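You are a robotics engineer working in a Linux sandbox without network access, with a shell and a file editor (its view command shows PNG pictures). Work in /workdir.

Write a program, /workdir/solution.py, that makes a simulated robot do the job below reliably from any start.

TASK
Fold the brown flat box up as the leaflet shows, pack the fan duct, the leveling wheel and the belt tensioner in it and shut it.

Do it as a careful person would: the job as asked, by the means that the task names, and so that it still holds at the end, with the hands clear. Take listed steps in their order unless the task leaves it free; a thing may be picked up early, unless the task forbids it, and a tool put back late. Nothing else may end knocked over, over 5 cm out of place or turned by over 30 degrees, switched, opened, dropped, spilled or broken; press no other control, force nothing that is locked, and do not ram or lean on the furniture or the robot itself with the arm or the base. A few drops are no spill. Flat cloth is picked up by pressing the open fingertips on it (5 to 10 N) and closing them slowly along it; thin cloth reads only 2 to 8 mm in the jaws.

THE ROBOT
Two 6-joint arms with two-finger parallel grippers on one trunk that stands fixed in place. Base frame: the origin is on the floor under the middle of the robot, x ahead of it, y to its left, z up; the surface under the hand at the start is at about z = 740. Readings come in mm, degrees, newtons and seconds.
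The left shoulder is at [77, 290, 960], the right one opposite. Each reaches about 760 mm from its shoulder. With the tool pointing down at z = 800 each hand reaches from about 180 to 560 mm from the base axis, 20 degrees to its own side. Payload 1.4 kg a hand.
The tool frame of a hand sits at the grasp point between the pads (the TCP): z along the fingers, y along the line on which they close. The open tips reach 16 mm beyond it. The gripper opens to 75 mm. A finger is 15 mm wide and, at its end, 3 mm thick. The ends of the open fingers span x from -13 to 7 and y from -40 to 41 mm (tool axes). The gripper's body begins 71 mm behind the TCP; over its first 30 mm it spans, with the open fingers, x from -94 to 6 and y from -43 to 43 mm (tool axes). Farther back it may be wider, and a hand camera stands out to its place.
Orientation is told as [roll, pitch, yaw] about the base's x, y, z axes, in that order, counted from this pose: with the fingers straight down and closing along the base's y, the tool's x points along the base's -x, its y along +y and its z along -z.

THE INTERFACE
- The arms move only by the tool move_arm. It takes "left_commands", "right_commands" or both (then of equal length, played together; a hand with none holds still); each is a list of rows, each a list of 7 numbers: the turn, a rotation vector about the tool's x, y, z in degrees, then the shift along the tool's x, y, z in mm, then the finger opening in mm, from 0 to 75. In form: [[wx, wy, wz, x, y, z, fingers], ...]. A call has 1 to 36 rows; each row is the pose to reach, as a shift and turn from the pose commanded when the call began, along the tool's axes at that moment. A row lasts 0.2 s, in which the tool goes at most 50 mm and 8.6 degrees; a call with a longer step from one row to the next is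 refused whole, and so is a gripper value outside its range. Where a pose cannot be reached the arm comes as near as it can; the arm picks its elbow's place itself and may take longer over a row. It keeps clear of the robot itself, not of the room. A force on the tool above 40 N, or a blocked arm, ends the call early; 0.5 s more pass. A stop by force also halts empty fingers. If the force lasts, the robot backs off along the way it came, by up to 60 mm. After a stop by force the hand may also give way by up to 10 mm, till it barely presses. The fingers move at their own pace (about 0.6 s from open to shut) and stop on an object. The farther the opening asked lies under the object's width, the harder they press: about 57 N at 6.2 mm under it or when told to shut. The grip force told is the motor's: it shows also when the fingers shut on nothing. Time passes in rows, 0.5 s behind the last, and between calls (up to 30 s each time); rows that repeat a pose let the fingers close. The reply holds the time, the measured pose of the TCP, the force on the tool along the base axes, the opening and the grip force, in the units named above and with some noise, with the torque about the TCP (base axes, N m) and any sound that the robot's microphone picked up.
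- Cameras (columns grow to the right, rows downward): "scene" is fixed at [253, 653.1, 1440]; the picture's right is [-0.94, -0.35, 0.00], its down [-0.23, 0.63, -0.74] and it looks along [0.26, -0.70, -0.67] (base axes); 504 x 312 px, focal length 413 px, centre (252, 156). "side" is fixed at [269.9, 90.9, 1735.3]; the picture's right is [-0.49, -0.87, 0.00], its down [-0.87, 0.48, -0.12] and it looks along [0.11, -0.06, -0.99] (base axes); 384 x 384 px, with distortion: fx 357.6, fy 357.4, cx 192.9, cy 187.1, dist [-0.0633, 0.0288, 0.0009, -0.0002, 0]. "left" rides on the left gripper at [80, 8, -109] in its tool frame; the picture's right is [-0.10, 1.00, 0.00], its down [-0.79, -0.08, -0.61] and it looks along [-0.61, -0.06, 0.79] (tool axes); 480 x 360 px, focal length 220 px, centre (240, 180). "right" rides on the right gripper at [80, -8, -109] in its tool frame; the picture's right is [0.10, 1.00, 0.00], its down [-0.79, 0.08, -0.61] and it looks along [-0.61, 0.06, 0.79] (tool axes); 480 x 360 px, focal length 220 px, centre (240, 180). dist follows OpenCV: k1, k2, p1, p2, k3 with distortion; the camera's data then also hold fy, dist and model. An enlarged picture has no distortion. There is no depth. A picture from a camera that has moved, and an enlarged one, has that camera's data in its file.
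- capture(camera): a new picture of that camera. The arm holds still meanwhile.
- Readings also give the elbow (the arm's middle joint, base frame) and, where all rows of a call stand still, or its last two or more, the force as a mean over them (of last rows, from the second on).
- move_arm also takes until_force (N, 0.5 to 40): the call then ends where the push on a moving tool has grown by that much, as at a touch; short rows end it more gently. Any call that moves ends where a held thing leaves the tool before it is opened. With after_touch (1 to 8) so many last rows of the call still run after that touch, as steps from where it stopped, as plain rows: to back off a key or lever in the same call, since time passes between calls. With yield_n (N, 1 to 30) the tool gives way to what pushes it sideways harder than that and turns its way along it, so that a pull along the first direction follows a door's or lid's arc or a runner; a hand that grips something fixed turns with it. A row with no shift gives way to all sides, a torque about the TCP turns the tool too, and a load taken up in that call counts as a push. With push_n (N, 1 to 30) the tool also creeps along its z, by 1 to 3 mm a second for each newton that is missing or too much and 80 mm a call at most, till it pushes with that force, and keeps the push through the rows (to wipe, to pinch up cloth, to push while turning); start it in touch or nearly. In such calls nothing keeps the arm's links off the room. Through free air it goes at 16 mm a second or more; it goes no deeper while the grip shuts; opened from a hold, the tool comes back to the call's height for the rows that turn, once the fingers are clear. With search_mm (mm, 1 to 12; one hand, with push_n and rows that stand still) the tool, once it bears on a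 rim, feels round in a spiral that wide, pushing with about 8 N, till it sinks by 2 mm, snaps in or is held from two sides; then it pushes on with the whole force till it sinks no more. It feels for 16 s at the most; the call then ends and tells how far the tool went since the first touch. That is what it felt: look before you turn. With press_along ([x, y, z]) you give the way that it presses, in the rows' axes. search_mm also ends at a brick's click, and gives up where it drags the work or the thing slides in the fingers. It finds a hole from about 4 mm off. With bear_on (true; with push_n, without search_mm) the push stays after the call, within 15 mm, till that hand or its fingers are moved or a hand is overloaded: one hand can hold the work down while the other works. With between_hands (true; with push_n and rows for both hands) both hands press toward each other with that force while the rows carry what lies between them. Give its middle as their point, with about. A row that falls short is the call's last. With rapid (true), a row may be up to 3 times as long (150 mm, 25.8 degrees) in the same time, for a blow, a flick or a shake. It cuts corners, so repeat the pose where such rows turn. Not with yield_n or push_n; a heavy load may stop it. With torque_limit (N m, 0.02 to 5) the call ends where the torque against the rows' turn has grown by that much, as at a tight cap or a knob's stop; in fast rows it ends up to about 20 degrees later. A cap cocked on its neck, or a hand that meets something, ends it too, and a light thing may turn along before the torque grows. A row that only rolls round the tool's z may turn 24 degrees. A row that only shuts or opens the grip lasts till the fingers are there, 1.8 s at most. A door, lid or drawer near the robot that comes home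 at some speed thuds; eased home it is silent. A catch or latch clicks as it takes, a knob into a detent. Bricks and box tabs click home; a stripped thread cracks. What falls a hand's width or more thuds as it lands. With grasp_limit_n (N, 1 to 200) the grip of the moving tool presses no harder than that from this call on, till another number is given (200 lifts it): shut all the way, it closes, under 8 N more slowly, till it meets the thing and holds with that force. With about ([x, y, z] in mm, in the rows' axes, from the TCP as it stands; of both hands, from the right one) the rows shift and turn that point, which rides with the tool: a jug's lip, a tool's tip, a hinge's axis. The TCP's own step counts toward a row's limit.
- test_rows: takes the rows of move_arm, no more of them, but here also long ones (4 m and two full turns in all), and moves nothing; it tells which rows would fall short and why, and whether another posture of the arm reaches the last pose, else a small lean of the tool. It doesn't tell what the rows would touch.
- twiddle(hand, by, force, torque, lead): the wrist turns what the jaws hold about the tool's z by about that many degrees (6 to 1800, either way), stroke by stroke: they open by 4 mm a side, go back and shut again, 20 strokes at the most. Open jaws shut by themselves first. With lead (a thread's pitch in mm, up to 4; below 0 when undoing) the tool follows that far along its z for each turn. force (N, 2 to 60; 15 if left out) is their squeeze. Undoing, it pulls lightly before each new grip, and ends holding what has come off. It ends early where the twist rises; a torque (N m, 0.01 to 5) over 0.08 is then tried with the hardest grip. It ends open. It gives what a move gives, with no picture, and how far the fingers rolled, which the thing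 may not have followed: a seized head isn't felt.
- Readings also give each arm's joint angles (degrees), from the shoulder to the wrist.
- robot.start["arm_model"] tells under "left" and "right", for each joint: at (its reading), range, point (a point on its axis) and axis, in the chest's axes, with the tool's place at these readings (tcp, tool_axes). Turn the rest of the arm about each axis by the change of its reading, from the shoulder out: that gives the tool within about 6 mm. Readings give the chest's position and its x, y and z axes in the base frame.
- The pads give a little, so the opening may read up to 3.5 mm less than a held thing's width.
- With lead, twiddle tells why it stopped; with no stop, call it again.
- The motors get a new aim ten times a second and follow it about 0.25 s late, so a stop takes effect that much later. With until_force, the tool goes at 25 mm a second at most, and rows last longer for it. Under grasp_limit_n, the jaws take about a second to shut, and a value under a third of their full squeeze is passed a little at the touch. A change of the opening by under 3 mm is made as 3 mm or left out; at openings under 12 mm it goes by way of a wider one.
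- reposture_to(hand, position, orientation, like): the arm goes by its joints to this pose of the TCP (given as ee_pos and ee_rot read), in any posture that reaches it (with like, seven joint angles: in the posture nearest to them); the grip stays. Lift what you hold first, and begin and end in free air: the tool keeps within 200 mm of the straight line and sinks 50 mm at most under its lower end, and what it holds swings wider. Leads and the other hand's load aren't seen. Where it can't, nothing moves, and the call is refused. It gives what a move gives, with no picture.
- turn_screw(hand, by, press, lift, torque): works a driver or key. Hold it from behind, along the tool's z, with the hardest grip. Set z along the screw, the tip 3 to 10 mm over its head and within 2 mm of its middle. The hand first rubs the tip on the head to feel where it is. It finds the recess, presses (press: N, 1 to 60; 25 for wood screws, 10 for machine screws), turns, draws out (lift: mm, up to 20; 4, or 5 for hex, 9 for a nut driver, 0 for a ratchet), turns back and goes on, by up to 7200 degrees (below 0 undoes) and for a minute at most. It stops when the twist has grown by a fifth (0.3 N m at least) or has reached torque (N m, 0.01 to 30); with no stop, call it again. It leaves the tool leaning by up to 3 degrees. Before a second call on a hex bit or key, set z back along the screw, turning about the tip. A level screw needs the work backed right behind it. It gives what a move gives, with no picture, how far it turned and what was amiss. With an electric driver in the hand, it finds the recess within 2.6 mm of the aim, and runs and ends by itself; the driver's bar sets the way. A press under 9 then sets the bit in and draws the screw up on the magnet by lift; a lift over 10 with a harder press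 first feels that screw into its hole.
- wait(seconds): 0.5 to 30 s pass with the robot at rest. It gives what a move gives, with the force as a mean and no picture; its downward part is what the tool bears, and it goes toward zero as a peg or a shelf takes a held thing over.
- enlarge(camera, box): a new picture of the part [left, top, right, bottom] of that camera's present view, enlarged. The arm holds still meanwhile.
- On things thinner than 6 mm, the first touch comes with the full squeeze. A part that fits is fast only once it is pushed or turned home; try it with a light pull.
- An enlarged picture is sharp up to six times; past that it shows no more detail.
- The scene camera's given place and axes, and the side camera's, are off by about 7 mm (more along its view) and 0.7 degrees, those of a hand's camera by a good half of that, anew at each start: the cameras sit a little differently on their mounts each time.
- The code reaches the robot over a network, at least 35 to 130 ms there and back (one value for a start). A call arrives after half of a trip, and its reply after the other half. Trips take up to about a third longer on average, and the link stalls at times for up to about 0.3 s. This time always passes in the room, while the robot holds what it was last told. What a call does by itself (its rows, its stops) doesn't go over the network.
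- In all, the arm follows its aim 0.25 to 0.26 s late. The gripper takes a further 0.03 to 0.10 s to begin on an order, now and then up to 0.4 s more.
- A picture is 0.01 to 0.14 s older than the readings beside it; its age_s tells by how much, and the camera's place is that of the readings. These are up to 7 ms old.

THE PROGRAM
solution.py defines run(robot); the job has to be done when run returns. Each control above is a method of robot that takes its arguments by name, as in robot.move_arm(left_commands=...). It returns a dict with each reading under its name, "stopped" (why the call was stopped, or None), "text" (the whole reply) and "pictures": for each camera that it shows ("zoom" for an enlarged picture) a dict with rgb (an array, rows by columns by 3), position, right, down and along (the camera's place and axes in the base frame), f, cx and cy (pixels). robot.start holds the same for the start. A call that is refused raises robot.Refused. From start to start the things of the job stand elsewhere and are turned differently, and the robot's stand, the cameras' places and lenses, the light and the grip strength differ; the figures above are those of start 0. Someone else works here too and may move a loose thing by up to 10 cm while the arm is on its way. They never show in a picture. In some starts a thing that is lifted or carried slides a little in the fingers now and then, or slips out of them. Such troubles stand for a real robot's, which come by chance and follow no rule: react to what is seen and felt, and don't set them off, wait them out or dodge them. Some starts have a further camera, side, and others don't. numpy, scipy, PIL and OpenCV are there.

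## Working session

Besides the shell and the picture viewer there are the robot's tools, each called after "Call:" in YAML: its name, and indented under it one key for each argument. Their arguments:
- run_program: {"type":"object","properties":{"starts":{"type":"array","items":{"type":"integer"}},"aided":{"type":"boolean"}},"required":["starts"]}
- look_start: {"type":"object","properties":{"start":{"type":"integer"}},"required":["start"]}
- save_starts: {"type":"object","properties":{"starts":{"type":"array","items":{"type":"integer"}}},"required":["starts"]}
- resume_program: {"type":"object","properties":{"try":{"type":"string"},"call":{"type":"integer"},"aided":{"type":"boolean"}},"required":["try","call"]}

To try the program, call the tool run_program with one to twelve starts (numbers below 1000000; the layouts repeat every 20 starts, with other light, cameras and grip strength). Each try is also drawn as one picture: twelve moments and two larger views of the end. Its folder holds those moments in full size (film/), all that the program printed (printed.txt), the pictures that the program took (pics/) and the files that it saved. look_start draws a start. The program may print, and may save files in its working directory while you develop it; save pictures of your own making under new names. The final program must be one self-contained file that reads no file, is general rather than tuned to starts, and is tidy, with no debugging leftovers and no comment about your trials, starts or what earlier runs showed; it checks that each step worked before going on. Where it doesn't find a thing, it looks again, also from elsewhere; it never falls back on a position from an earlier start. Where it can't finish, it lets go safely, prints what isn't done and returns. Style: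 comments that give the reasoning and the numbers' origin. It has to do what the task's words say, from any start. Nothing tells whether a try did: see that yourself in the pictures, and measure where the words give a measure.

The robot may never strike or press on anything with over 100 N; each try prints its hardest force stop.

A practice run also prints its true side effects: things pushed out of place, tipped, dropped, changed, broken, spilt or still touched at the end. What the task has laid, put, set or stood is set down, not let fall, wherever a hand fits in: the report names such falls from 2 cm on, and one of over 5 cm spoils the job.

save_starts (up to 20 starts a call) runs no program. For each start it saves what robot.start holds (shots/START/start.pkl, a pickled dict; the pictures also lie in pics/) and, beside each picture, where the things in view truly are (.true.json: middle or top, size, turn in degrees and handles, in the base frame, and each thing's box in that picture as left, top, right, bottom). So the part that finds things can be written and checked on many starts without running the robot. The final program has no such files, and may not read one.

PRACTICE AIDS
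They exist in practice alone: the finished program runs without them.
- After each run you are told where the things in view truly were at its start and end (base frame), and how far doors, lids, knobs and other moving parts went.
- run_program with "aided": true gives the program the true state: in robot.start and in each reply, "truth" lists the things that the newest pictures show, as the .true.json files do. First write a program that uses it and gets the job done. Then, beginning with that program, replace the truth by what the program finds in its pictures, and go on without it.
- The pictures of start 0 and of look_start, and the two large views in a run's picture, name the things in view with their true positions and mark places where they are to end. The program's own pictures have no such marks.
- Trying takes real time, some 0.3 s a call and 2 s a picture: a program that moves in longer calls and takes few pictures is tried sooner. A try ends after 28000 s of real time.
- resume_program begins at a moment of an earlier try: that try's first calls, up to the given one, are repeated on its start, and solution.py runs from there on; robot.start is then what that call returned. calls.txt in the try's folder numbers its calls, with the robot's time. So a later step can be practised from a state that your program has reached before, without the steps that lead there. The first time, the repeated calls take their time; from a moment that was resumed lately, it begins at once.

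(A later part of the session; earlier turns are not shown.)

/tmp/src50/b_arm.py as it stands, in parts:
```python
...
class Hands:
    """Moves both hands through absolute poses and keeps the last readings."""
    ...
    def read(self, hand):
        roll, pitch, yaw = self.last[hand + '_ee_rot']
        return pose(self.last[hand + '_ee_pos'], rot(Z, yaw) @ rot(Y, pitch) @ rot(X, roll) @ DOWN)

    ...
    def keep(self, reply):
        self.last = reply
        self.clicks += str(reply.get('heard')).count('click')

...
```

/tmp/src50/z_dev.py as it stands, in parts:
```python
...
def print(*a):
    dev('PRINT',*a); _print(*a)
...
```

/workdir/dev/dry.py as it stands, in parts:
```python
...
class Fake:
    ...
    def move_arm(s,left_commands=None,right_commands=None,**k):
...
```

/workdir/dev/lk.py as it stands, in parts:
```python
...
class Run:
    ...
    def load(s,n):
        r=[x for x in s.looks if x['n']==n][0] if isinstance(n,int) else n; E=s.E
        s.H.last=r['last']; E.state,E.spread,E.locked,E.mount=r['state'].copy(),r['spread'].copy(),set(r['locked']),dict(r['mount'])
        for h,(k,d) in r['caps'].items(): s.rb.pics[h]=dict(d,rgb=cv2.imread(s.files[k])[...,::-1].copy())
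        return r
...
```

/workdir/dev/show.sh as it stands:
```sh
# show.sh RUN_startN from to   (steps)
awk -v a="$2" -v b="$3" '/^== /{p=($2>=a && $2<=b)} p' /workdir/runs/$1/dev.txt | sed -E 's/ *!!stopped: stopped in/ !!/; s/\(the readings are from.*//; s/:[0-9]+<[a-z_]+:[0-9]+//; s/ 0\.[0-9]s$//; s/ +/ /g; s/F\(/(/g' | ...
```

```bash
cd /workdir; sh dev/show.sh 051_start12 8 9 220 | head -75; sh dev/show.sh 051_start0 8 9 220
```

```text
== 8 start the front wall (call 205)
206 299 travel L(24 25 70) g0 (-0 -1 -1) R(-144 -0 79) g50 (1 -0 1) 
208 LOOK lr [sc 181 n 203 sh 0.84 su 1] at(363 157 78) err(4 6 1)
209 303 start_front:1171 L(26 25 3) g0 (0 -1 23) R(-144 -1 6) g50 (0 -1 4) 
210 306 start_front:1172 L(24 25 3) g0 (5 1 22) R(-129 -2 8) g51 (-11 0 3) 
211 308 steer R(-121 -3 42) g51 (-9 0 1) | IW 12 WT 13 FW 10
212 309 steer R(-111 -3 52) g51 (-8 -0 2) | IW 15 WT 32 FW 8
213 310 steer R(-56 -4 65) g50 (-5 3 1) | FW 1 WT 21 IW -1
214 313 start_front:1178 L(24 25 3) g0 (6 -1 23) R(-55 -3 67) g50 (0 1 0) 
215 316 start_front:1179 L(24 26 68) g0 (1 0 -1) R(-147 1 71) g50 (2 -2 -2) | box(367 151 77 0)
217 LOOK lr [sc 208 n 231 sh 0.84 su 1] at(362 157 78) err(5 6 1) FW 1/1 WT 17/21 IW 3/-1
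== 9 lock the front wall (call 217)
218 318 travel L(23 25 68) g0 (0 -1 -1) R(-171 -0 68) g0 (4 -3 -3) 
220 LOOK lr [sc 254 n 269 sh 0.82 su 0] at(362 157 78) err(4 6 1)
221 322 front_over L(24 25 3) g0 (2 -2 25) R(-153 -0 6) g0 (-2 1 0) 
222 324 steer R(-133 -1 40) g0 (-2 -0 -1) | IW 7 WT 40 FW 11
223 326 steer R(-97 -1 75) g0 (-9 6 1) | FW 46
224 327 steer R(-60 -1 80) g0 (-1 -1 -2) | FW 73 LFE 84
225 329 steer R(-42 0 71) g10 (-2 -1 4) | WT 42 FW 90 RFE 100 LFE 100
226 331 steer R(-56 -2 52) g45 (-1 1 6) | IW 13 WT 56 LS 79 RS 79
227 333 steer R(-70 0 33) g58 (-1 0 6) | WT 93 IW 15 FW 74 RFE 89 LFE 89 LS 90 RS 90
228 335 steer R(-61 1 36) g37 (-2 -0 10) | box(367 150 77 0) WT 83 IW 31
229 337 front_over R(-57 2 12) g32 (-5 3 6) | IW 60 FW 88 WT 88
230 339 front_over R(-55 2 2) g31 (-10 5 3) | IW 62
231 340 front_over R(-64 1 4) g9 (3 -2 -2) | FW 90 IW 110 WT 70 LS 88 RS 88
232 342 front_over R(-65 1 3) g9 (4 -2 2) 
233 344 front_over R(-66 1 2) g9 (1 -0 7) 
234 346 front_over R(-66 1 1) g9 (1 -0 10) 
235 348 front_over R(-66 1 0) g9 (1 -0 12) 
236 349 front_over R(-64 2 5) g20 (-2 1 -0) | IW 108
237 351 front_over L(23 25 67) g0 (0 -4 -2) R(-64 0 80) g30 (2 -1 0) | IW 63 WT 48 FW 51 LS 82 LFE 80 RFE 83 RS 82
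239 LOOK lr [sc 189 n 207 sh 0.84 su 6] at(362 154 78) err(3 6 1) FW 54/51 WT 64/48 IW 40/63 LS 83/82 LFE 80/80 RS 81/82 RFE 83/83
PRINT lock the front wall: not yet
240 354 travel L(25 25 68) g0 (0 -1 -1) R(-171 -2 67) g0 (1 -1 2) 
242 LOOK lr [sc 356 n 347 sh 0.90 su 2] at(362 155 78) err(4 6 1) WT 63/48 IW 43/63
243 358 front_over L(26 24 2) g0 (5 -1 23) R(-148 -1 9) g0 (-1 1 0) 
244 360 steer R(-117 -1 50) g0 (-2 1 0) 
245 362 steer R(-66 -2 82) g0 (-1 2 1) 
246 364 steer R(-38 -0 64) g0 (-8 5 1) 
247 366 steer R(-50 3 65) g10 (-2 0 2) 
248 368 steer R(-79 2 39) g45 (-1 0 2) | IW 70 WT 53 FW 18 LFE 73
249 370 steer R(-90 4 19) g58 (5 -3 -1) | IW 64 WT 49 FW 35 LS 79
250 372 steer R(-76 3 26) g36 (-5 2 2) | IW 50 WT 38 FW 55 LFE 78 LS 76
251 375 front_over R(-93 4 10) g30 (0 -0 2) !! row 7 (right hand): the held thing left the tool; the commanded pose is now the measured one | box(366 147 77 0) FW 41 WT 46 IW 54
252 377 front_over L(26 22 1) g0 (3 0 25) R(-91 4 8) g31 (-6 1 8) 
253 379 front_over R(-90 4 9) g31 (-5 0 7) 
254 381 front_over R(-72 4 29) g2 (-1 -1 8) | WT 2 FW 89 IW 2 LFE 89 RFE 89 LS 74
255 383 front_over R(-72 3 28) g2 (-1 0 12) 
256 385 front_over R(-72 4 27) g3 (1 -1 17) 
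257 386 front_over R(-73 3 14) g3 (-3 2 16) | IW 5
258 388 front_over R(-73 2 13) g3 (-2 2 17) 
259 389 front_over R(-72 -0 11) g20 (-3 2 2) | FW 77 WT 18 IW 23 RFE 87 LFE 85
260 392 front_over L(26 26 64) g0 (0 4 -1) R(-63 -2 77) g30 (0 1 -1) | box(370 159 77 2) WT 23 FW 54 RFE 83 LFE 79
262 LOOK lr [sc 167 n 195 sh 0.79 su 11] at(364 166 79) err(5 7 2) FW 53/54 WT 34/23 IW 14/25 LS 74/74 LFE 78/79 RS 84/81 RFE 84/83
PRINT lock the front wall: not yet
263 395 travel L(26 25 65) g0 (-1 1 -0) R(-168 0 67) g0 (2 1 3) | box(370 160 77 0) FW 49
265 LOOK lr [sc 231 n 269 sh 0.82 su 4] at(364 166 78) err(4 7 1) WT 34/23 IW 14/25
266 399 front_over L(27 21 1) g0 (3 -1 24) R(-144 -2 5) g0 (0 0 1) 
267 400 steer R(-132 1 34) g0 (-0 -0 -1) 
268 403 steer R(-85 -3 80) g0 (-3 1 -1) | box(370 159 77 0) IW 28 WT 25 FW 54
269 404 steer R(-47 -0 79) g0 (-8 4 0) | IW 33 WT 28 FW 49
270 406 steer R(-50 1 61) g10 (0 -0 0) | box(369 159 77 0)
271 408 steer R(-82 4 33) g45 (-0 0 0) | WT 16 IW 21 FW 26
272 410 steer R(-83 4 26) g58 (-1 0 1) | FW 19
273 411 steer R(-60 -1 25) g36 (-2 1 -0) | FW 36
274 414 front_over R(-66 0 3) g30 (-1 -1 5) | FW 0
275 415 front_over R(-66 -1 3) g30 (-3 1 4) 
276 417 front_over R(-67 -1 5) g0 (4 -2 -0) | FW 11 RFE 87
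277 419 front_over R(-67 -1 3) g0 (-1 0 3) 
278 421 front_over R(-68 -2 2) g0 (2 -1 8) 
279 422 front_over R(-68 -1 1) g0 (1 -1 11) 
280 424 front_over R(-68 -1 1) g0 (-3 0 13) 
281 426 front_over R(-58 -2 5) g20 (-2 0 0) | FW 14
282 428 front_over L(25 24 65) g0 (1 -1 -1) R(-60 -2 82) g30 (-0 -0 -1) | RFE 83
284 LOOK lr [sc 178 n 189 sh 0.83 su 2] at(364 165 78) err(4 6 1) FW 16/15 WT 22/17 IW 12/20 LS 74/74 LFE 77/78 RS 82/81 RFE 81/83
== 8 start the front wall (call 115)
116 186 travel L(24 26 68) g0 (0 -0 -0) R(-145 0 77) g50 (4 -3 0) 
118 LOOK lr [sc 241 n 251 sh 0.88 su 1] at(361 158 78) err(0 2 0)
119 190 start_front:1171 L(26 25 -0) g0 (-1 -1 22) R(-144 -1 6) g50 (1 -1 6) 
120 192 start_front:1172 L(24 25 0) g0 (4 -3 21) R(-129 -1 8) g51 (-12 1 3) 
121 195 steer R(-120 -2 43) g51 (-10 -1 0) | IW 12 WT 14 FW 10
122 196 steer R(-111 -1 52) g51 (-8 0 3) | IW 15 WT 28
123 197 steer R(-57 -5 66) g50 (-2 2 2) | FW 0 WT 20 IW -1
124 200 start_front:1178 L(24 25 0) g0 (4 -3 20) R(-55 -5 66) g50 (-2 2 1) 
125 203 start_front:1179 L(23 26 69) g0 (1 -4 -3) R(-146 1 72) g50 (1 1 -0) 
127 LOOK lr [sc 248 n 257 sh 0.88 su 1] at(360 157 78) err(-0 2 0) FW 1/0 WT 16/20 IW 2/-1
== 9 lock the front wall (call 127)
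128 204 travel L(24 26 69) g0 (2 -1 -1) R(-171 -1 68) g0 (3 -3 -1) 
130 LOOK lr [sc 315 n 313 sh 0.87 su 0] at(360 157 78) err(-0 2 0)
131 209 front_over L(25 25 0) g0 (3 -1 20) R(-153 -1 6) g0 (-3 0 2) 
132 211 steer R(-134 -1 40) g0 (-3 -1 -2) | IW 6 WT 38 FW 12
133 213 steer R(-95 -1 75) g0 (-6 5 1) | WT 40 FW 47
134 214 steer R(-61 -1 80) g0 (-8 4 0) | FW 73 LFE 83
135 216 steer R(-40 -1 72) g10 (-3 1 4) | FW 93 RFE 104 LFE 104
136 218 steer R(-57 -2 52) g45 (-0 2 6) | WT 51 IW 12 LS 78 RFE 106 LFE 106 RS 78
137 220 steer R(-68 -1 30) g58 (0 1 5) | WT 94 FW 84 RFE 94 LFE 90 LS 90 RS 91
138 222 steer R(-59 1 35) g37 (-1 1 8) | IW 18
139 223 front_over R(-55 2 12) g31 (-1 1 5) | IW 48 FW 89 WT 98 RFE 90
140 225 front_over R(-54 2 11) g31 (-2 -0 4) 
141 226 front_over R(-64 3 13) g9 (3 -2 2) | IW 109 WT 72 LS 88 RS 88
142 228 front_over R(-64 2 12) g9 (2 -2 5) 
143 230 front_over R(-64 2 11) g9 (-2 -0 9) | box(361 157 78 0)
144 232 front_over R(-65 2 9) g10 (2 -1 10) !!heard: click, click | IW 100 WT 80
145 233 front_over R(-65 2 2) g10 (-1 0 12) 
146 235 front_over R(-67 3 5) g20 (-1 0 -1) 
147 237 front_over L(24 26 69) g0 (0 -1 -1) R(-65 -0 80) g31 (-1 1 -1) 
149 LOOK lr [sc 269 n 286 sh 0.92 su 1] at(360 156 79) err(-1 1 1) FW 88/89 WT 82/80 IW 94/98 LS 87/89 LFE 90/90 RS 93/89 RFE 90/90
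150 241 travel R(-327 -35 192) g75 (2 -2 1) 
151 245 travel L(-63 0 100) g75 (-2 -5 1) 
152 LOOK l [sc 81 n 90 sh 0.91 su 1] at(360 155 78) err(-2 0 0)
153 248 seat_tabs L(-64 -0 48) g75 (0 -1 9) 
154 250 seat_tabs L(-64 1 47) g75 (-2 -2 16) | WT 82 IW 97
155 251 seat_tabs L(-63 4 43) g75 (-0 -2 25) | WT 89 IW 90
156 253 seat_tabs L(-61 -1 109) g75 (-4 -5 -1) 
157 LOOK l [sc 95 n 96 sh 0.99 su 0] at(361 156 78) err(-1 0 0) FW 86/89 WT 82/89 IW 94/90 LS 88/89 LFE 90/90 RS 90/89 RFE 90/90
```

```bash
cd /workdir; sh dev/show.sh 051_start12 0 0 200 | head -70; sh dev/show.sh 051_start13 0 0 200 | head -50
```

```text
== 0 start the left side (call 6)
 8 10 travel L(-26 96 73) g0 (-2 -1 2) R(29 -96 73) g0 (-3 -4 0) 
 10 LOOK lr [sc 245 n 272 sh 0.91 su 4] at(406 112 -28) err(-1 5 -1)
 11 14 drag L(-28 98 3) g0 (1 2 14) R(29 -98 0) g0 (-0 -1 14) 
 12 18 drag L(-123 60 3) g0 (5 6 13) R(-21 -113 1) g0 (6 -3 14) | box(334 115 -14 0)
 13 20 drag L(-28 97 68) g0 (-0 -1 -1) R(23 -96 69) g0 (-2 -1 -3) | box(335 116 -14 0)
 15 LOOK lr [sc 252 n 278 sh 0.92 su 9] at(334 120 -14) err(-2 4 0)
 16 22 travel R(64 -286 193) g75 (3 3 1) 
 18 24 travel L(-15 96 71) g0 (-1 -1 1) R(15 -95 72) g0 (2 3 1) 
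 20 LOOK lr [sc 241 n 268 sh 0.91 su 1] at(334 120 -14) err(-2 4 0)
 21 28 drag L(-14 96 3) g0 (2 3 14) R(14 -98 0) g0 (1 -0 14) 
 22 30 drag L(-28 91 3) g0 (7 4 14) R(27 -98 1) g0 (-6 -3 13) | box(335 114 -9 0)
 23 32 drag L(-16 96 68) g0 (-1 1 -1) R(13 -96 68) g0 (-0 -1 -3) 
 25 LOOK lr [sc 238 n 267 sh 0.91 su 4] at(334 119 -9) err(-2 5 0)
 26 35 travel R(41 -292 193) g75 (-4 -2 -2) 
 28 37 travel L(-11 96 71) g0 (-1 1 -0) R(12 -96 72) g0 (-2 -3 3) 
 30 LOOK lr [sc 240 n 266 sh 0.91 su 0] at(334 119 -9) err(-2 5 0)
 31 40 drag L(-8 98 3) g0 (-0 1 13) R(9 -97 1) g0 (2 0 14) 
 32 42 drag L(-14 95 3) g0 (7 2 13) R(13 -99 1) g0 (-5 -3 13) 
 33 45 drag L(-11 96 69) g0 (2 0 -4) R(6 -96 69) g0 (-2 0 -3) | box(335 115 -9 0)
 35 LOOK lr [sc 240 n 266 sh 0.91 su 4] at(333 120 -8) err(-2 4 1)
 36 47 travel R(39 -289 191) g75 (-0 1 -2) 
 38 49 travel L(-8 95 71) g0 (0 -1 0) R(11 -95 72) g0 (1 0 2) 
 40 LOOK lr [sc 237 n 264 sh 0.91 su 0] at(333 120 -8) err(-2 4 1)
 41 53 drag L(-8 96 3) g0 (-1 -1 14) R(10 -98 0) g0 (2 1 13) 
 42 55 drag L(-14 94 3) g0 (10 2 11) R(13 -100 1) g0 (-8 -2 14) 
 43 57 drag L(-10 95 69) g0 (4 1 -2) R(6 -96 68) g0 (-1 0 -2) 
 45 LOOK lr [sc 239 n 265 sh 0.91 su 3] at(333 120 -8) err(-3 4 1)
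PRINT start the left side: the box does not get to its place
 46 59 let_go:863 L(-32 114 118) g20 (-1 0 -2) 
 47 60 let_go:863 R(17 -117 115) g20 (1 1 -2) 
 48 62 travel R(39 -291 190) g75 (-0 1 -2) 
 49 64 travel L(-46 6 226) g75 (-1 1 -1) 
 51 LOOK lr [sc 236 n 280 sh 0.86 su 1] at(334 120 -8) err(-1 4 1)
 53 66 travel L(-7 95 73) g0 (0 -0 2) R(10 -96 73) g0 (-5 -4 1) 
 55 LOOK lr [sc 242 n 267 sh 0.91 su 0] at(334 120 -8) err(-2 5 1)
 56 70 drag L(-8 97 3) g0 (-1 0 13) R(8 -97 0) g0 (1 1 13) 
 57 72 drag L(-15 95 3) g0 (7 1 12) R(12 -99 1) g0 (-4 -2 14) | box(335 115 -8 0)
 58 74 drag L(-8 95 70) g0 (-0 -0 -1) R(6 -97 66) g0 (-0 0 -3) 
 60 LOOK lr [sc 242 n 265 sh 0.92 su 3] at(333 120 -8) err(-3 4 0)
 61 77 travel R(37 -289 194) g75 (-0 1 -1) 
 63 79 travel L(-6 95 70) g0 (0 0 0) R(10 -94 73) g0 (-3 -4 2) 
 65 LOOK lr [sc 240 n 265 sh 0.91 su 0] at(333 120 -8) err(-3 4 0)
 66 82 drag L(-7 97 3) g0 (-2 1 13) R(9 -99 1) g0 (2 2 13) 
 67 85 drag L(-14 95 3) g0 (8 2 14) R(11 -100 1) g0 (-4 -2 12) 
 68 87 drag L(-9 94 69) g0 (0 -1 -2) R(6 -95 67) g0 (1 0 -2) 
 70 LOOK lr [sc 241 n 265 sh 0.92 su 3] at(332 120 -8) err(-4 4 0)
 71 89 travel R(37 -291 194) g75 (-0 -0 -3) 
 73 91 travel L(-7 94 70) g0 (-1 1 0) R(11 -96 71) g0 (-3 -3 1) 
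 75 LOOK lr [sc 237 n 263 sh 0.91 su 0] at(332 120 -8) err(-3 5 0)
 76 95 drag L(-7 96 3) g0 (1 1 13) R(8 -98 0) g0 (-0 0 14) 
 77 97 drag L(-13 94 3) g0 (7 2 13) R(12 -100 1) g0 (-5 -1 13) 
 78 99 drag L(-9 95 68) g0 (-0 1 -0) R(7 -96 68) g0 (-1 -0 -3) 
 80 LOOK lr [sc 239 n 263 sh 0.92 su 3] at(331 120 -7) err(-4 4 1)
 81 101 travel R(36 -292 197) g75 (3 2 1) 
 83 104 travel L(-7 95 70) g0 (-1 -0 1) R(10 -96 73) g0 (-1 -1 1) 
 85 LOOK lr [sc 247 n 269 sh 0.92 su 0] at(332 120 -7) err(-4 4 1)
 86 107 drag L(-7 97 3) g0 (1 0 14) R(8 -97 1) g0 (1 1 12) 
 87 109 drag L(-14 94 3) g0 (7 4 13) R(12 -99 1) g0 (-6 -1 14) 
 88 111 drag L(-8 94 68) g0 (0 0 -3) R(6 -94 69) g0 (-0 -1 -1) 
 90 LOOK lr [sc 239 n 263 sh 0.92 su 2] at(331 120 -7) err(-5 4 1)
PRINT start the left side: the box does not get to its place
 91 113 let_go:863 L(-25 114 116) g20 (-3 -1 -2) 
 92 114 let_go:863 R(17 -117 115) g20 (-0 -0 -2) 
 93 116 travel R(33 -291 192) g75 (-1 1 -3) 
 94 118 travel L(-47 5 225) g75 (-0 1 -2) 
 96 LOOK lr [sc 218 n 269 sh 0.84 su 2] at(332 120 -7) err(-4 4 1)
 98 121 travel L(-8 94 71) g0 (-1 -1 2) R(9 -95 71) g0 (-3 -2 1) 
100 LOOK lr [sc 242 n 266 sh 0.92 su 0] at(331 120 -7) err(-4 5 1)
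101 124 drag L(-7 95 3) g0 (0 1 11) R(8 -97 0) g0 (2 -1 14) 
== 0 start the left side (call 8)
 10 12 travel L(33 95 69) g0 (2 -2 -0) R(-32 -97 71) g0 (-3 -0 0) 
 12 LOOK lr [sc 271 n 296 sh 0.93 su 5] at(327 146 32) err(0 2 0)
 13 16 drag L(33 96 3) g0 (-1 1 13) R(-34 -99 -1) g0 (1 -0 13) 
 14 19 drag L(58 57 4) g0 (-7 8 15) R(-84 -89 -1) g0 (4 -3 14) !!right hand out of reach, approached as far as the arm can: row 8 (row 8: the arm would meet the robot's body; short by 5.0 mm and 0.0 d
PRINT start the left side: a pose is out of reach
 15 20 let_go:863 L(99 57 35) g20 (2 -2 -1) 
 16 22 let_go:863 R(-169 -110 8) g20 (2 1 -2) | box(288 88 11 0)
 17 24 travel R(-187 -266 174) g75 (-2 0 -2) 
 18 26 travel L(-32 20 188) g75 (-0 3 -2) 
 20 LOOK lr [sc -307 n 12 sh 0.04 su 7] [sc 223 n 246 sh 0.92 su 3] at(287 86 10) err(-1 -2 -1) 1.0s
 22 30 travel L(43 92 41) g0 (0 1 2) R(-65 -126 37) g0 (-0 0 2) 
 24 LOOK lr [sc 211 n 233 sh 0.92 su 4] at(287 88 10) err(-1 1 -1)
 25 32 drag L(46 94 7) g0 (1 0 -0) R(-71 -131 1) g0 (1 0 0) !! row 4 (right hand): the force on the tool passed its limit at 40 N 
PRINT start the left side: stopped in row 4 (right hand): the force on the tool passed its limit at 40 N 
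 26 33 let_go:863 L(41 112 52) g20 (1 0 -1) | box(288 89 10 0)
 27 35 let_go:863 R(-66 -145 49) g20 (2 2 -3) 
 28 37 travel R(-5 -264 187) g75 (-0 0 -2) 
 29 39 travel L(1 43 222) g74 (0 -0 -1) 
 31 LOOK lr [sc 257 n 290 sh 0.90 su 2] at(288 88 10) err(0 -1 0)
 33 42 travel L(10 98 69) g0 (1 -1 1) R(-10 -99 67) g0 (4 2 -1) 
 35 LOOK lr [sc 255 n 278 sh 0.93 su 2] at(288 89 10) err(-0 0 0)
 36 46 drag L(14 98 2) g0 (-0 2 16) R(-12 -100 -0) g0 (1 -0 16) | box(287 89 10 0)
 37 49 drag L(73 126 3) g0 (-7 3 12) R(27 -73 -0) g0 (-8 -3 16) | box(326 124 5 0)
 38 51 drag L(10 95 67) g0 (0 0 -2) R(-13 -99 64) g0 (4 2 -2) 
 40 LOOK lr [sc 248 n 271 sh 0.92 su 2] at(326 125 4) err(0 1 -1)
 41 53 travel L(1 95 69) g0 (3 0 -0) R(-1 -117 73) g50 (-3 -3 -0) 
 43 LOOK lr [sc 265 n 289 sh 0.92 su 0] at(326 125 4) err(0 1 -1)
 44 57 start_side:1082 L(3 99 1) g0 (1 -0 23) R(-1 -115 5) g50 (0 -0 5) 
 45 60 start_side:1083 L(3 97 2) g0 (1 2 22) R(-1 -94 7) g51 (3 -10 5) 
 46 64 start_side:1085 R(-1 -24 160) g51 (-2 -13 6) | box(323 150 4 46) LS 46 RS 14 BW 14 FW 3 LW 7
 47 68 start_side:1086 L(2 97 2) g0 (0 5 23) 
 48 71 start_side:1087 R(-2 -118 56) g50 (5 4 -2) | box(325 127 4 14) LS 14 RS 1 BW 3 LW 3
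 49 72 start_side:1088 L(2 96 68) g0 (1 0 -2) R(-4 -119 70) g50 (1 1 -0) | box(324 125 4 0) LS 18 BW 0 FW 1
 51 LOOK lr [sc 251 n 274 sh 0.92 su 1] at(325 126 4) err(1 1 -0) LS 19/18 LW 3/1 RS 1/1
```

```bash
cd /workdir; python3 - <<'E'
import pickle
L=pickle.load(open('runs/051_start13/log.pkl','rb'))['log']
for x in L:
    if x['n'] in (14,15,16):
        print(x['n'],{k:v for k,v in x['last'].items() if 'joint' not in k and 'chest' not in k})
        for k,v in x['kw'].items():
            if 'commands' in k: print(k,len(v),[round(a,1) for a in v[-1]])
E
grep -h "out of reach" runs/*/printed.txt runs/*/dev.txt 2>/dev/null | cut -c1-330 | head -20; cat runs/051_start13/calls.txt | sed -n 12,18p | cut -c1-300
```

```text
14 {'stopped': None, 'time_s': 18.8, 'left_ee_pos': [347.2, 230.0, 756.9], 'left_ee_rot': [-23.4, 4.6, 3.2], 'left_force': [-10.3, 3.2, 15.0], 'left_ft_torque': [-0.02, -0.08, -0.08], 'left_finger_gap': 0.0, 'left_grip_force': 38.3, 'left_elbow': [239.1, 300.1, 1171.1], 'right_ee_pos': [302.6, 22.6, 758.6], 'right_ee_rot': [26.1, -0.2, 0.7], 'right_force': [4.9, -0.8, 14.3], 'right_ft_torque': [0.06, -0.16, -0.07], 'right_finger_gap': 0.0, 'right_grip_force': 38.3, 'right_elbow': [201.0, -177.0, 1164.0], 'right hand out of reach, approached as far as the arm can': "row 8 (row 8: the arm would meet the robot's body; short by 5.0 mm and 0.0 degrees)"}
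left_commands 10 [2.5, -5.9, 1.9, -92.0, -38.1, 11.1, 0.0]
right_commands 10 [2.4, 6.9, 0.4, 98.3, -28.5, -8.5, 0.0]
15 {'stopped': None, 'time_s': 20.4, 'left_ee_pos': [379.9, 251.6, 788.4], 'left_ee_rot': [-23.0, -4.8, 2.5], 'left_force': [2.5, -0.6, -1.1], 'left_ft_torque': [-0.03, -0.01, 0.04], 'left_finger_gap': 20.0, 'left_grip_force': 0.1, 'left_elbow': [215.1, 307.9, 1187.1], 'right_ee_pos': [302.2, 22.6, 758.6], 'right_ee_rot': [26.1, -0.1, 0.7], 'right_force': [7.2, -1.8, 14.6], 'right_ft_torque': [0.14, -0.09, -0.06], 'right_finger_gap': 0.0, 'right_grip_force': 38.3, 'right_elbow': [201.0, -177.0, 1164.0]}
left_commands 4 [0.0, 0.0, 0.0, -0.0, 0.0, -55.0, 20.0]
16 {'stopped': None, 'time_s': 21.9, 'left_ee_pos': [379.9, 252.1, 787.9], 'left_ee_rot': [-22.7, -4.8, 2.5], 'left_force': [0.3, 0.4, -1.0], 'left_ft_torque': [-0.06, 0.05, 0.02], 'left_finger_gap': 20.0, 'left_grip_force': 0.1, 'left_elbow': [215.1, 307.9, 1187.1], 'right_ee_pos': [245.4, -36.6, 767.2], 'right_ee_rot': [14.5, 11.2, 2.4], 'right_force': [0.8, 2.0, -2.4], 'right_ft_torque': [0.08, 0.03, -0.05], 'right_finger_gap': 20.0, 'right_grip_force': 0.1, 'right_elbow': [190.8, -187.1, 1175.0]}
right_commands 4 [-0.0, 0.1, 0.0, 0.3, 0.0, -55.0, 20.0]
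  ! 26 None [('left hand out of reach, approached as far as the arm can', 'row 5 (row 5: the arm would meet the other arm; short by 0.0 mm and 5.0 degrees)')]
  ! 29 None [('left hand out of reach, approached as far as the arm can', 'row 1 (row 1: the arm would meet the other arm; short by 0.0 mm and 7.0 degrees)')]
  ! 1 None [('left hand out of reach, approached as far as the arm can', 'row 6 (row 6: joint 4 at its end (1 is at the shoulder); short by 15.0 mm and 5.0 degrees)')]
  ! 8 None [('right hand out of reach, approached as far as the arm can', 'row 26 (row 26: the arm would meet the other arm; short by 4.0 mm and 1.0 degrees)')]
  ! 9 None [('right hand out of reach, approached as far as the arm can', 'row 1 (row 1: the arm would meet the other arm; short by 5.0 mm and 1.0 degrees)')]
  ! 10 None [('right hand out of reach, approached as far as the arm can', 'row 1 (row 1: the arm would meet the other arm; short by 6.0 mm and 1.0 degrees)')]
  ! 11 None [('right hand out of reach, approached as far as the arm can', 'row 1 (row 1: the arm would meet the other arm; short by 6.0 mm and 1.0 degrees)')]
  ! 12 None [('right hand out of reach, approached as far as the arm can', 'row 1 (row 1: the arm would meet the other arm; short by 6.0 mm and 1.0 degrees)')]
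  ! 13 None [('right hand out of reach, approached as far as the arm can', 'row 1 (row 1: the arm would meet the other arm; short by 5.0 mm and 1.0 degrees)')]
  ! 22 None [('left hand out of reach, approached as far as the arm can', 'row 1 (row 1: the arm would meet the other arm; short by 3.0 mm and 0.0 degrees)')]
  ! 23 None [('left hand out of reach, approached as far as the arm can', 'row 1 (row 1: the arm would meet the other arm; short by 6.0 mm and 1.0 degrees)')]
  ! 24 None [('left hand out of reach, approached as far as the arm can', 'row 1 (row 1: the arm would meet the other arm; short by 6.0 mm and 1.0 degrees)')]
start the left side: a pose is out of reach
 14  19 drag:970<move_box:1015  L(58 57 4) g0 F(-7 8 15) R(-84 -89 -1) g0 F(4 -3 14) !!right hand out of reach, approached as far as the arm can: row 8 (row 8: the arm would meet the robot's body; short by 5.0 mm and 0.0 degrees) | box(328 128 11 0)
PRINT start the left side: a pose is out of reach
12 12.7 s capture
13 16.3 s move_arm
14 18.8 s move_arm
15 20.4 s move_arm
16 21.9 s move_arm
17 24.0 s move_arm
18 26.1 s move_arm
```

```bash
cd /workdir; cat src/a_geo.py src/b_arm.py > solution.py; cat >> solution.py <<'E'

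def run(robot):
    np.set_printoptions(precision=1,suppress=True)
    H=Hands(robot); T0=H.read('right')
    def show(r,tag): 
        H.keep(r); print(tag,r['time_s'],r['right_ee_pos'],r['right_ee_rot'],r['stopped'],[(k,v) for k,v in r.items() if 'reach' in k])
    show(robot.start,'start')
    rows=[[0,0,0,-40.*k,0,0,75] for k in range(1,9)]
    show(robot.move_arm(right_commands=rows),'out')
    show(robot.move_arm(right_commands=[[0,0,0,40.*k,0,0,75] for k in range(1,4)]),'back120')
    show(robot.reposture_to(hand='right',position=[340,-170,950],orientation=[0,0,0],like=H.last['right_joint angles']),'rep')
    show(robot.reposture_to(hand='right',position=[344,-172,950],orientation=[1,1,0],like=H.last['right_joint angles']),'rep small')
    show(robot.move_arm(right_commands=[[0,0,0,40.*k,0,0,75] for k in range(1,5)]),'in160')
    show(robot.move_arm(right_commands=[[0,0,0,-40.*k,0,0,75] for k in range(1,5)]),'back160')
    show(robot.reposture_to(hand='right',position=[340,-170,950],orientation=[0,0,0],like=H.last['right_joint angles']),'rep')
    show(robot.move_arm(right_commands=[[0,0,0,40.*k,0,0,75] for k in (1,2,3,4,5,4,3,2,1,0)]),'in and out')
    print(robot.test_rows(right_commands=[[0,0,0,40.*k,0,0,75] for k in (1,2,3,4,5,4,3,2,1,0)]))
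E
```

```text
(no output)
```

Call:
run_program:
  starts: [0]
  aided: true

```text
start 0: the program ran to its end; ended at 10 s after 9 calls; force stops 0; side effects: none; picture: runs/052_start0/film.png
truly, at the start (base frame, mm): brown flat box middle [347.0, 92.0, 741.0], turned -83.0 degrees; fan duct middle [334.0, -163.0, 753.0], turned -74.0 degrees; brown flat box inside top [349.0, 92.0, 743.0], turned -83.0 degrees; leveling wheel middle [412.0, -148.0, 753.0], turned -80.0 degrees; belt tensioner middle [491.0, -134.0, 753.0], turned -88.0 degrees; spares tray middle [412.0, -148.0, 744.0], turned -80.0 degrees; brown flat box left side middle [335.0, 195.0, 741.0], turned to 0.0 degrees (shut 90.0, open 0.0); brown flat box front wall middle [260.0, 82.0, 741.0], turned to -0.0 degrees (shut 90.0, open 0.0); brown flat box left front ear middle [245.0, 184.0, 741.0], turned to -0.0 degrees (shut 90.0, open 0.0); brown flat box wall top middle [235.0, 79.0, 741.0], turned to -0.0 degrees (shut 90.0, open 0.0); brown flat box inner wall middle [211.0, 76.0, 741.0], turned to 0.0 degrees (shut 90.0, open 0.0); brown flat box left back ear middle [422.0, 205.0, 741.0], turned to 0.0 degrees (shut 90.0, open 0.0); brown flat box back wall middle [435.0, 103.0, 741.0], turned to -0.0 degrees (shut 90.0, open 0.0); brown flat box right side middle [360.0, -10.0, 741.0], turned to 0.0 degrees (shut 90.0, open 0.0); brown flat box right front ear middle [270.0, -21.0, 741.0], turned to -0.0 degrees (shut 90.0, open 0.0); brown flat box right back ear middle [447.0, 1.0, 741.0], turned to 0.0 degrees (shut 90.0, open 0.0)
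truly, at the end (base frame, mm): brown flat box middle [347.0, 92.0, 741.0], turned -83.0 degrees; fan duct middle [334.0, -163.0, 753.0], turned -74.0 degrees; brown flat box inside top [349.0, 92.0, 743.0], turned -83.0 degrees; leveling wheel middle [412.0, -148.0, 753.0], turned -80.0 degrees; belt tensioner middle [491.0, -134.0, 753.0], turned -88.0 degrees; brown flat box left side middle [335.0, 195.0, 741.0], turned to 0.0 degrees (shut 90.0, open 0.0); spares tray middle [412.0, -148.0, 744.0], turned -80.0 degrees; brown flat box front wall middle [260.0, 82.0, 741.0], turned to -0.0 degrees (shut 90.0, open 0.0); brown flat box left front ear middle [245.0, 184.0, 741.0], turned to -0.0 degrees (shut 90.0, open 0.0); brown flat box wall top middle [235.0, 79.0, 741.0], turned to -0.0 degrees (shut 90.0, open 0.0); brown flat box inner wall middle [211.0, 76.0, 741.0], turned to 0.0 degrees (shut 90.0, open 0.0); brown flat box left back ear middle [422.0, 205.0, 741.0], turned to 0.0 degrees (shut 90.0, open 0.0); brown flat box back wall middle [435.0, 103.0, 741.0], turned to -0.0 degrees (shut 90.0, open 0.0); brown flat box right side middle [360.0, -10.0, 741.0], turned to 0.0 degrees (shut 90.0, open 0.0); brown flat box right front ear middle [270.0, -21.0, 741.0], turned to -0.0 degrees (shut 90.0, open 0.0); brown flat box right back ear middle [447.0, 1.0, 741.0], turned to 0.0 degrees (shut 90.0, open 0.0)
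truly, parts that move: brown flat box left side turns from 90 (shut) to 0 (open) degrees: 0 at the start, 0 to 0 on the way, 0 at the end; brown flat box front wall turns from 90 (shut) to 0 (open) degrees: -0 at the start, -0 to -0 on the way, -0 at the end; brown flat box left front ear turns from 90 (shut) to 0 (open) degrees: -0 at the start, -0 to -0 on the way, -0 at the end; brown flat box wall top turns from 90 (shut) to 0 (open) degrees: -0 at the start, -0 to -0 on the way, -0 at the end; brown flat box inner wall turns from 90 (shut) to 0 (open) degrees: 0 at the start, 0 to 0 on the way, 0 at the end; brown flat box left back ear turns from 90 (shut) to 0 (open) degrees: 0 at the start, 0 to 0 on the way, 0 at the end; brown flat box back wall turns from 90 (shut) to 0 (open) degrees: -0 at the start, -0 to -0 on the way, -0 at the end; brown flat box right side turns from 90 (shut) to 0 (open) degrees: 0 at the start, 0 to 0 on the way, 0 at the end
ling wheel', 'centre': [412.0, -148.0, 753.0], 'size': [46.0, 46.0, 18.0], 'yaw': -80.0, 'tilt': 0, 'foot_top_z': [744.0, 762.0]}, {'name': 'belt tensioner', 'centre': [491.0, -134.0, 753.0], 'size': [56.0, 28.0, 18.0], 'yaw': -88.0, 'tilt': 0, 'foot_top_z': [744.0, 762.0]}, {'name': 'brown flat box left side', 'centre': [335.0, 195.0, 741.0], 'moves': 'turns', 'axis': [0.99, 0.12, 0.0], 'pivot': [337.0, 173.0, 741.0], 'now': 0.0, 'shut_open': [90.0, 0.0]}, {'name': 'spares tray', 'centre': [412.0, -148.0, 744.0], 'size': [130.0, 260.0, 9.0], 'yaw': -80.0, 'tilt': 0, 'foot_top_z': [740.0, 749.0]}, {'name': 'brown flat box front wall', 'centre': [260.0, 82.0, 741.0], 'moves': 'turns', 'axis': [-0.12, 0.99, 0.0], 'pivot': [281.0, 84.0, 741.0], 'now': -0.0, 'shut_open': [90.0, 0.0]}, {'name': 'brown flat box left front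 ear', 'centre': [245.0, 184.0, 741.0], 'handles': [[226.0, 172.0, 741.0]], 'moves': 'turns', 'axis': [-0.12, 0.99, 0.0], 'pivot': [272.0, 188.0, 741.0], 'now': -0.0, 'shut_open': [90.0, 0.0]}, {'name': 'brown flat box wall top', 'centre': [235.0, 79.0, 741.0], 'moves': 'turns', 'axis': [-0.12, 0.99, 0.0], 'pivot': [238.0, 79.0, 741.0], 'now': -0.0, 'shut_open': [90.0, 0.0]}, {'name': 'brown flat box inner wall', 'centre': [211.0, 76.0, 741.0], 'handles': [[198.0, 74.0, 741.0]], 'moves': 'turns', 'axis': [-0.12, 0.99, 0.0], 'pivot': [232.0, 78.0, 741.0], 'now': 0.0, 'shut_open': [90.0, 0.0]}, {'name': 'brown flat box left back ear', 'centre': [422.0, 205.0, 741.0], 'handles': [[441.0, 198.0, 741.0]], 'moves': 'turns', 'axis': [0.12, -0.99, 0.0], 'pivot': [398.0, 203.0, 741.0], 'now': 0.0, 'shut_open': [90.0, 0.0]}, {'name': 'brown flat box back wall', 'centre': [435.0, 103.0, 741.0], 'moves': 'turns', 'axis': [0.12, -0.99, 0.0], 'pivot': [413.0, 100.0, 741.0], 'now': -0.0, 'shut_open': [90.0, 0.0]}, {'name': 'brown flat box right side', 'centre': [360.0, -10.0, 741.0], 'moves': 'turns', 'axis': [-0.99, -0.12, 0.0], 'pivot': [357.0, 11.0, 741.0], 'now': 0.0, 'shut_open': [90.0, 0.0]}, {'name': 'brown flat box right front ear', 'centre': [270.0, -21.0, 741.0], 'handles': [[249.0, -19.0, 741.0]], 'moves': 'turns', 'axis': [-0.12, 0.99, 0.0], 'pivot': [297.0, -18.0, 741.0], 'now': -0.0, 'shut_open': [90.0, 0.0]}, {'name': 'brown flat box right back ear', 'centre': [447.0, 1.0, 741.0], 'handles': [[464.0, 7.0, 741.0]], 'moves': 'turns', 'axis': [0.12, -0.99, 0.0], 'pivot': [422.0, -3.0, 741.0], 'now': 0.0, 'shut_open': [90.0, 0.0]}], 'pictures': {}}
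```

```bash
cd /workdir; cut -c1-420 runs/052_start0/printed.txt
```

```text
start 0.0 [359.7, -162.2, 952.3] [0.2, 0.1, -0.1] None []
out 1.2 [454.4, -161.3, 953.6] [0.2, -0.2, -0.1] None [('right hand out of reach, approached as far as the arm can', 'row 3 (row 3: joint 4 at its end (1 is at the shoulder); short by 26.0 mm and 0.0 degrees)')]
back120 2.4 [335.8, -162.4, 950.1] [0.2, 0.1, 0.0] None []
rep 3.2 [339.1, -169.7, 949.6] [0.1, 0.2, -0.1] None []
rep small 4.0 [342.9, -171.5, 949.9] [0.8, 0.8, -0.1] None []
in160 5.4 [185.6, -171.3, 951.4] [0.8, 0.9, 0.0] None []
back160 6.7 [342.3, -172.7, 950.0] [0.8, 0.6, -0.2] None []
rep 7.5 [340.9, -170.6, 949.8] [0.0, 0.3, 0.0] None []
in and out 10.1 [339.4, -169.7, 950.5] [0.3, -0.3, 0.0] None []
{'stopped': None, 'text': 'every row is in reach', 'every row is in reach': '', 'truth': [{'name': 'brown flat box', 'centre': [347.0, 92.0, 741.0], 'size': [163.0, 133.0, 3.0], 'yaw': -83.0, 'tilt': 0, 'foot_top_z': [740.0, 743.0]}, {'name': 'fan duct', 'centre': [334.0, -163.0, 753.0], 'size': [48.0, 44.0, 19.0], 'yaw': -74.0, 'tilt': 0, 'foot_top_z': [744.0, 763.0]}, {'name': 'brown flat box inside', 'top': [349.0
```

```bash
cd /workdir; cat dev/hue.py; cat dev/vis.py; ls dev/v8.py; cat dev/v8.py | head -40
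```

```text
exec(open('/workdir/dev/lk.py').read())
def hs(p):
    c=cv2.GaussianBlur(np.exp(p.level),(0,0),.7); h=cv2.cvtColor(c,cv2.COLOR_RGB2HSV); return (h[...,0]+60)%360-60,h[...,1]
P=lambda v,q=(3,25,50,75,97):' '.join('%.0f'%x for x in np.percentile(v,q))
for run in sys.argv[1:]:
    seen=set()
    for R,n,name,p,t in part_cases(run):
        if n in seen or len(seen)>11: continue
        seen.add(n); H,S=hs(p); cam=R.E.camera(p,R.E.state); o='%s %d:'%(run,n)
        for nm,(a,b) in (('wheel',(-25,14)),('card',(14,38)),('tens',(38,70)),('duct',(150,205))):
            m=cv2.erode(np.uint8((H>a)&(H<b)&(S>.14)&(p.light>-1.6)),np.ones((3,3)))>0; m[215:]=0
            if m.sum()>80: o+=' | %s H %s S %s'%(nm,P(H[m],(3,50,97)),P(S[m]*100,(3,50)))
        print(o)
import pickle, time, sys, json
for f in ('a_geo','b_arm','c_box','d_eyes','e_parts'): exec(compile(open('/workdir/src/%s.py'%f).read(),f,'exec'))
np.set_printoptions(precision=1, suppress=True, linewidth=200)
class Rb:
    def __init__(s,start): s.start=start; s.pics=dict(start['pictures'])
    def capture(s,camera): return dict(pictures=s.pics)
def true_box(things):
    d={t['name']:t for t in things}; t=d['brown flat box']; return np.array([*t['centre'][:2],t['yaw']+90])
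def draw(E,p,state,text='',k=1):
    im=cv2.resize(p.rgb,None,fx=k,fy=k,interpolation=cv2.INTER_CUBIC); px,n,o,_=E.edges(p,state); off=edge_offsets(p,px,n,o,3)
    for u,oo,f in zip(px,o,off):
        good=abs(f)<2
        cv2.circle(im,tuple((((u+.5)*k-.5)*16).astype(int)),20,((0,255,0) if oo else (0,200,255)) if good else ((255,0,0) if oo else (255,0,255)),-1,cv2.LINE_AA,4)
    cv2.putText(im,text,(3,im.shape[0]-6),0,.45,(255,255,0),1,cv2.LINE_AA); return im
def mosaic(tiles,out='v/a.png',cols=4):
    tiles=tiles+[tiles[0]*0]*(-len(tiles)%cols)
    cv2.imwrite('/workdir/'+out,np.vstack([np.hstack(tiles[i:i+cols]) for i in range(0,len(tiles),cols)])[...,::-1])
dev/v8.py
exec(open('/workdir/dev/vis.py').read())
tiles=[]
for s in range(20):
    S=pickle.load(open(f'shots/{s}/start.pkl','rb')); R=Rb(S); H=Hands(R); E=Eyes(R,H)
    th=json.load(open(f'shots/{s}/pics/000_left.true.json'))['things']; T={t['name']:t for t in th}
    cal=[E.calibrate(h) for h in HANDS]
    E.expect(E.BOX,[400,120,0],[1,1,1]); t=time.time()
    ok=E.look(HANDS,stray=(252,180)); t=time.time()-t
    f=E.fit(list(E.pictures.values()),(E.state,E.spread))
    o='%d %s %s %.1fs %s n%d %.2f'%(s,''.join('+' if c else '-' for c in cal),ok,t,E.state[:3]-true_box(th),f.found,f.share)
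    ps=[]
    for n in PARTS:
        o+=' |'
        for h in HANDS:
            r=part_in(E,E.pictures[h],n)
            if r: ps.append(r[0][:2,3]); o+=' %s%s%s'%(h[0],'' if r[1] else '?',np.r_[r[0][:3,3]-[*T[n]['centre'][:2],744],((yaw_of(r[0])-T[n]['yaw']-90+90)%180-90)*(n[0]!='l')].round().astype(int))
    print(o)
    im=np.full((260,260,3),255,np.uint8); c=np.mean(ps,0)
    for h,col in zip(HANDS,((255,0,0),(0,0,255))):
        for p in tray_in(E,E.pictures[h],c): cv2.circle(im,(int(130-(p[1]-c[1])/2),int(130-(p[0]-c[0])/2)),1,col,-1)
    w=T['leveling wheel']; q=apply(on_table(*w['centre'][:2],w['yaw']+90),[(-130,-65,0),(130,-65,0),(130,65,0),(-130,65,0)])
    cv2.polylines(im,[np.int32(130-(q[:,1::-1]-c[::-1])/2)],True,(0,160,0)); tiles.append(im)
mosaic(tiles,cols=7)
```

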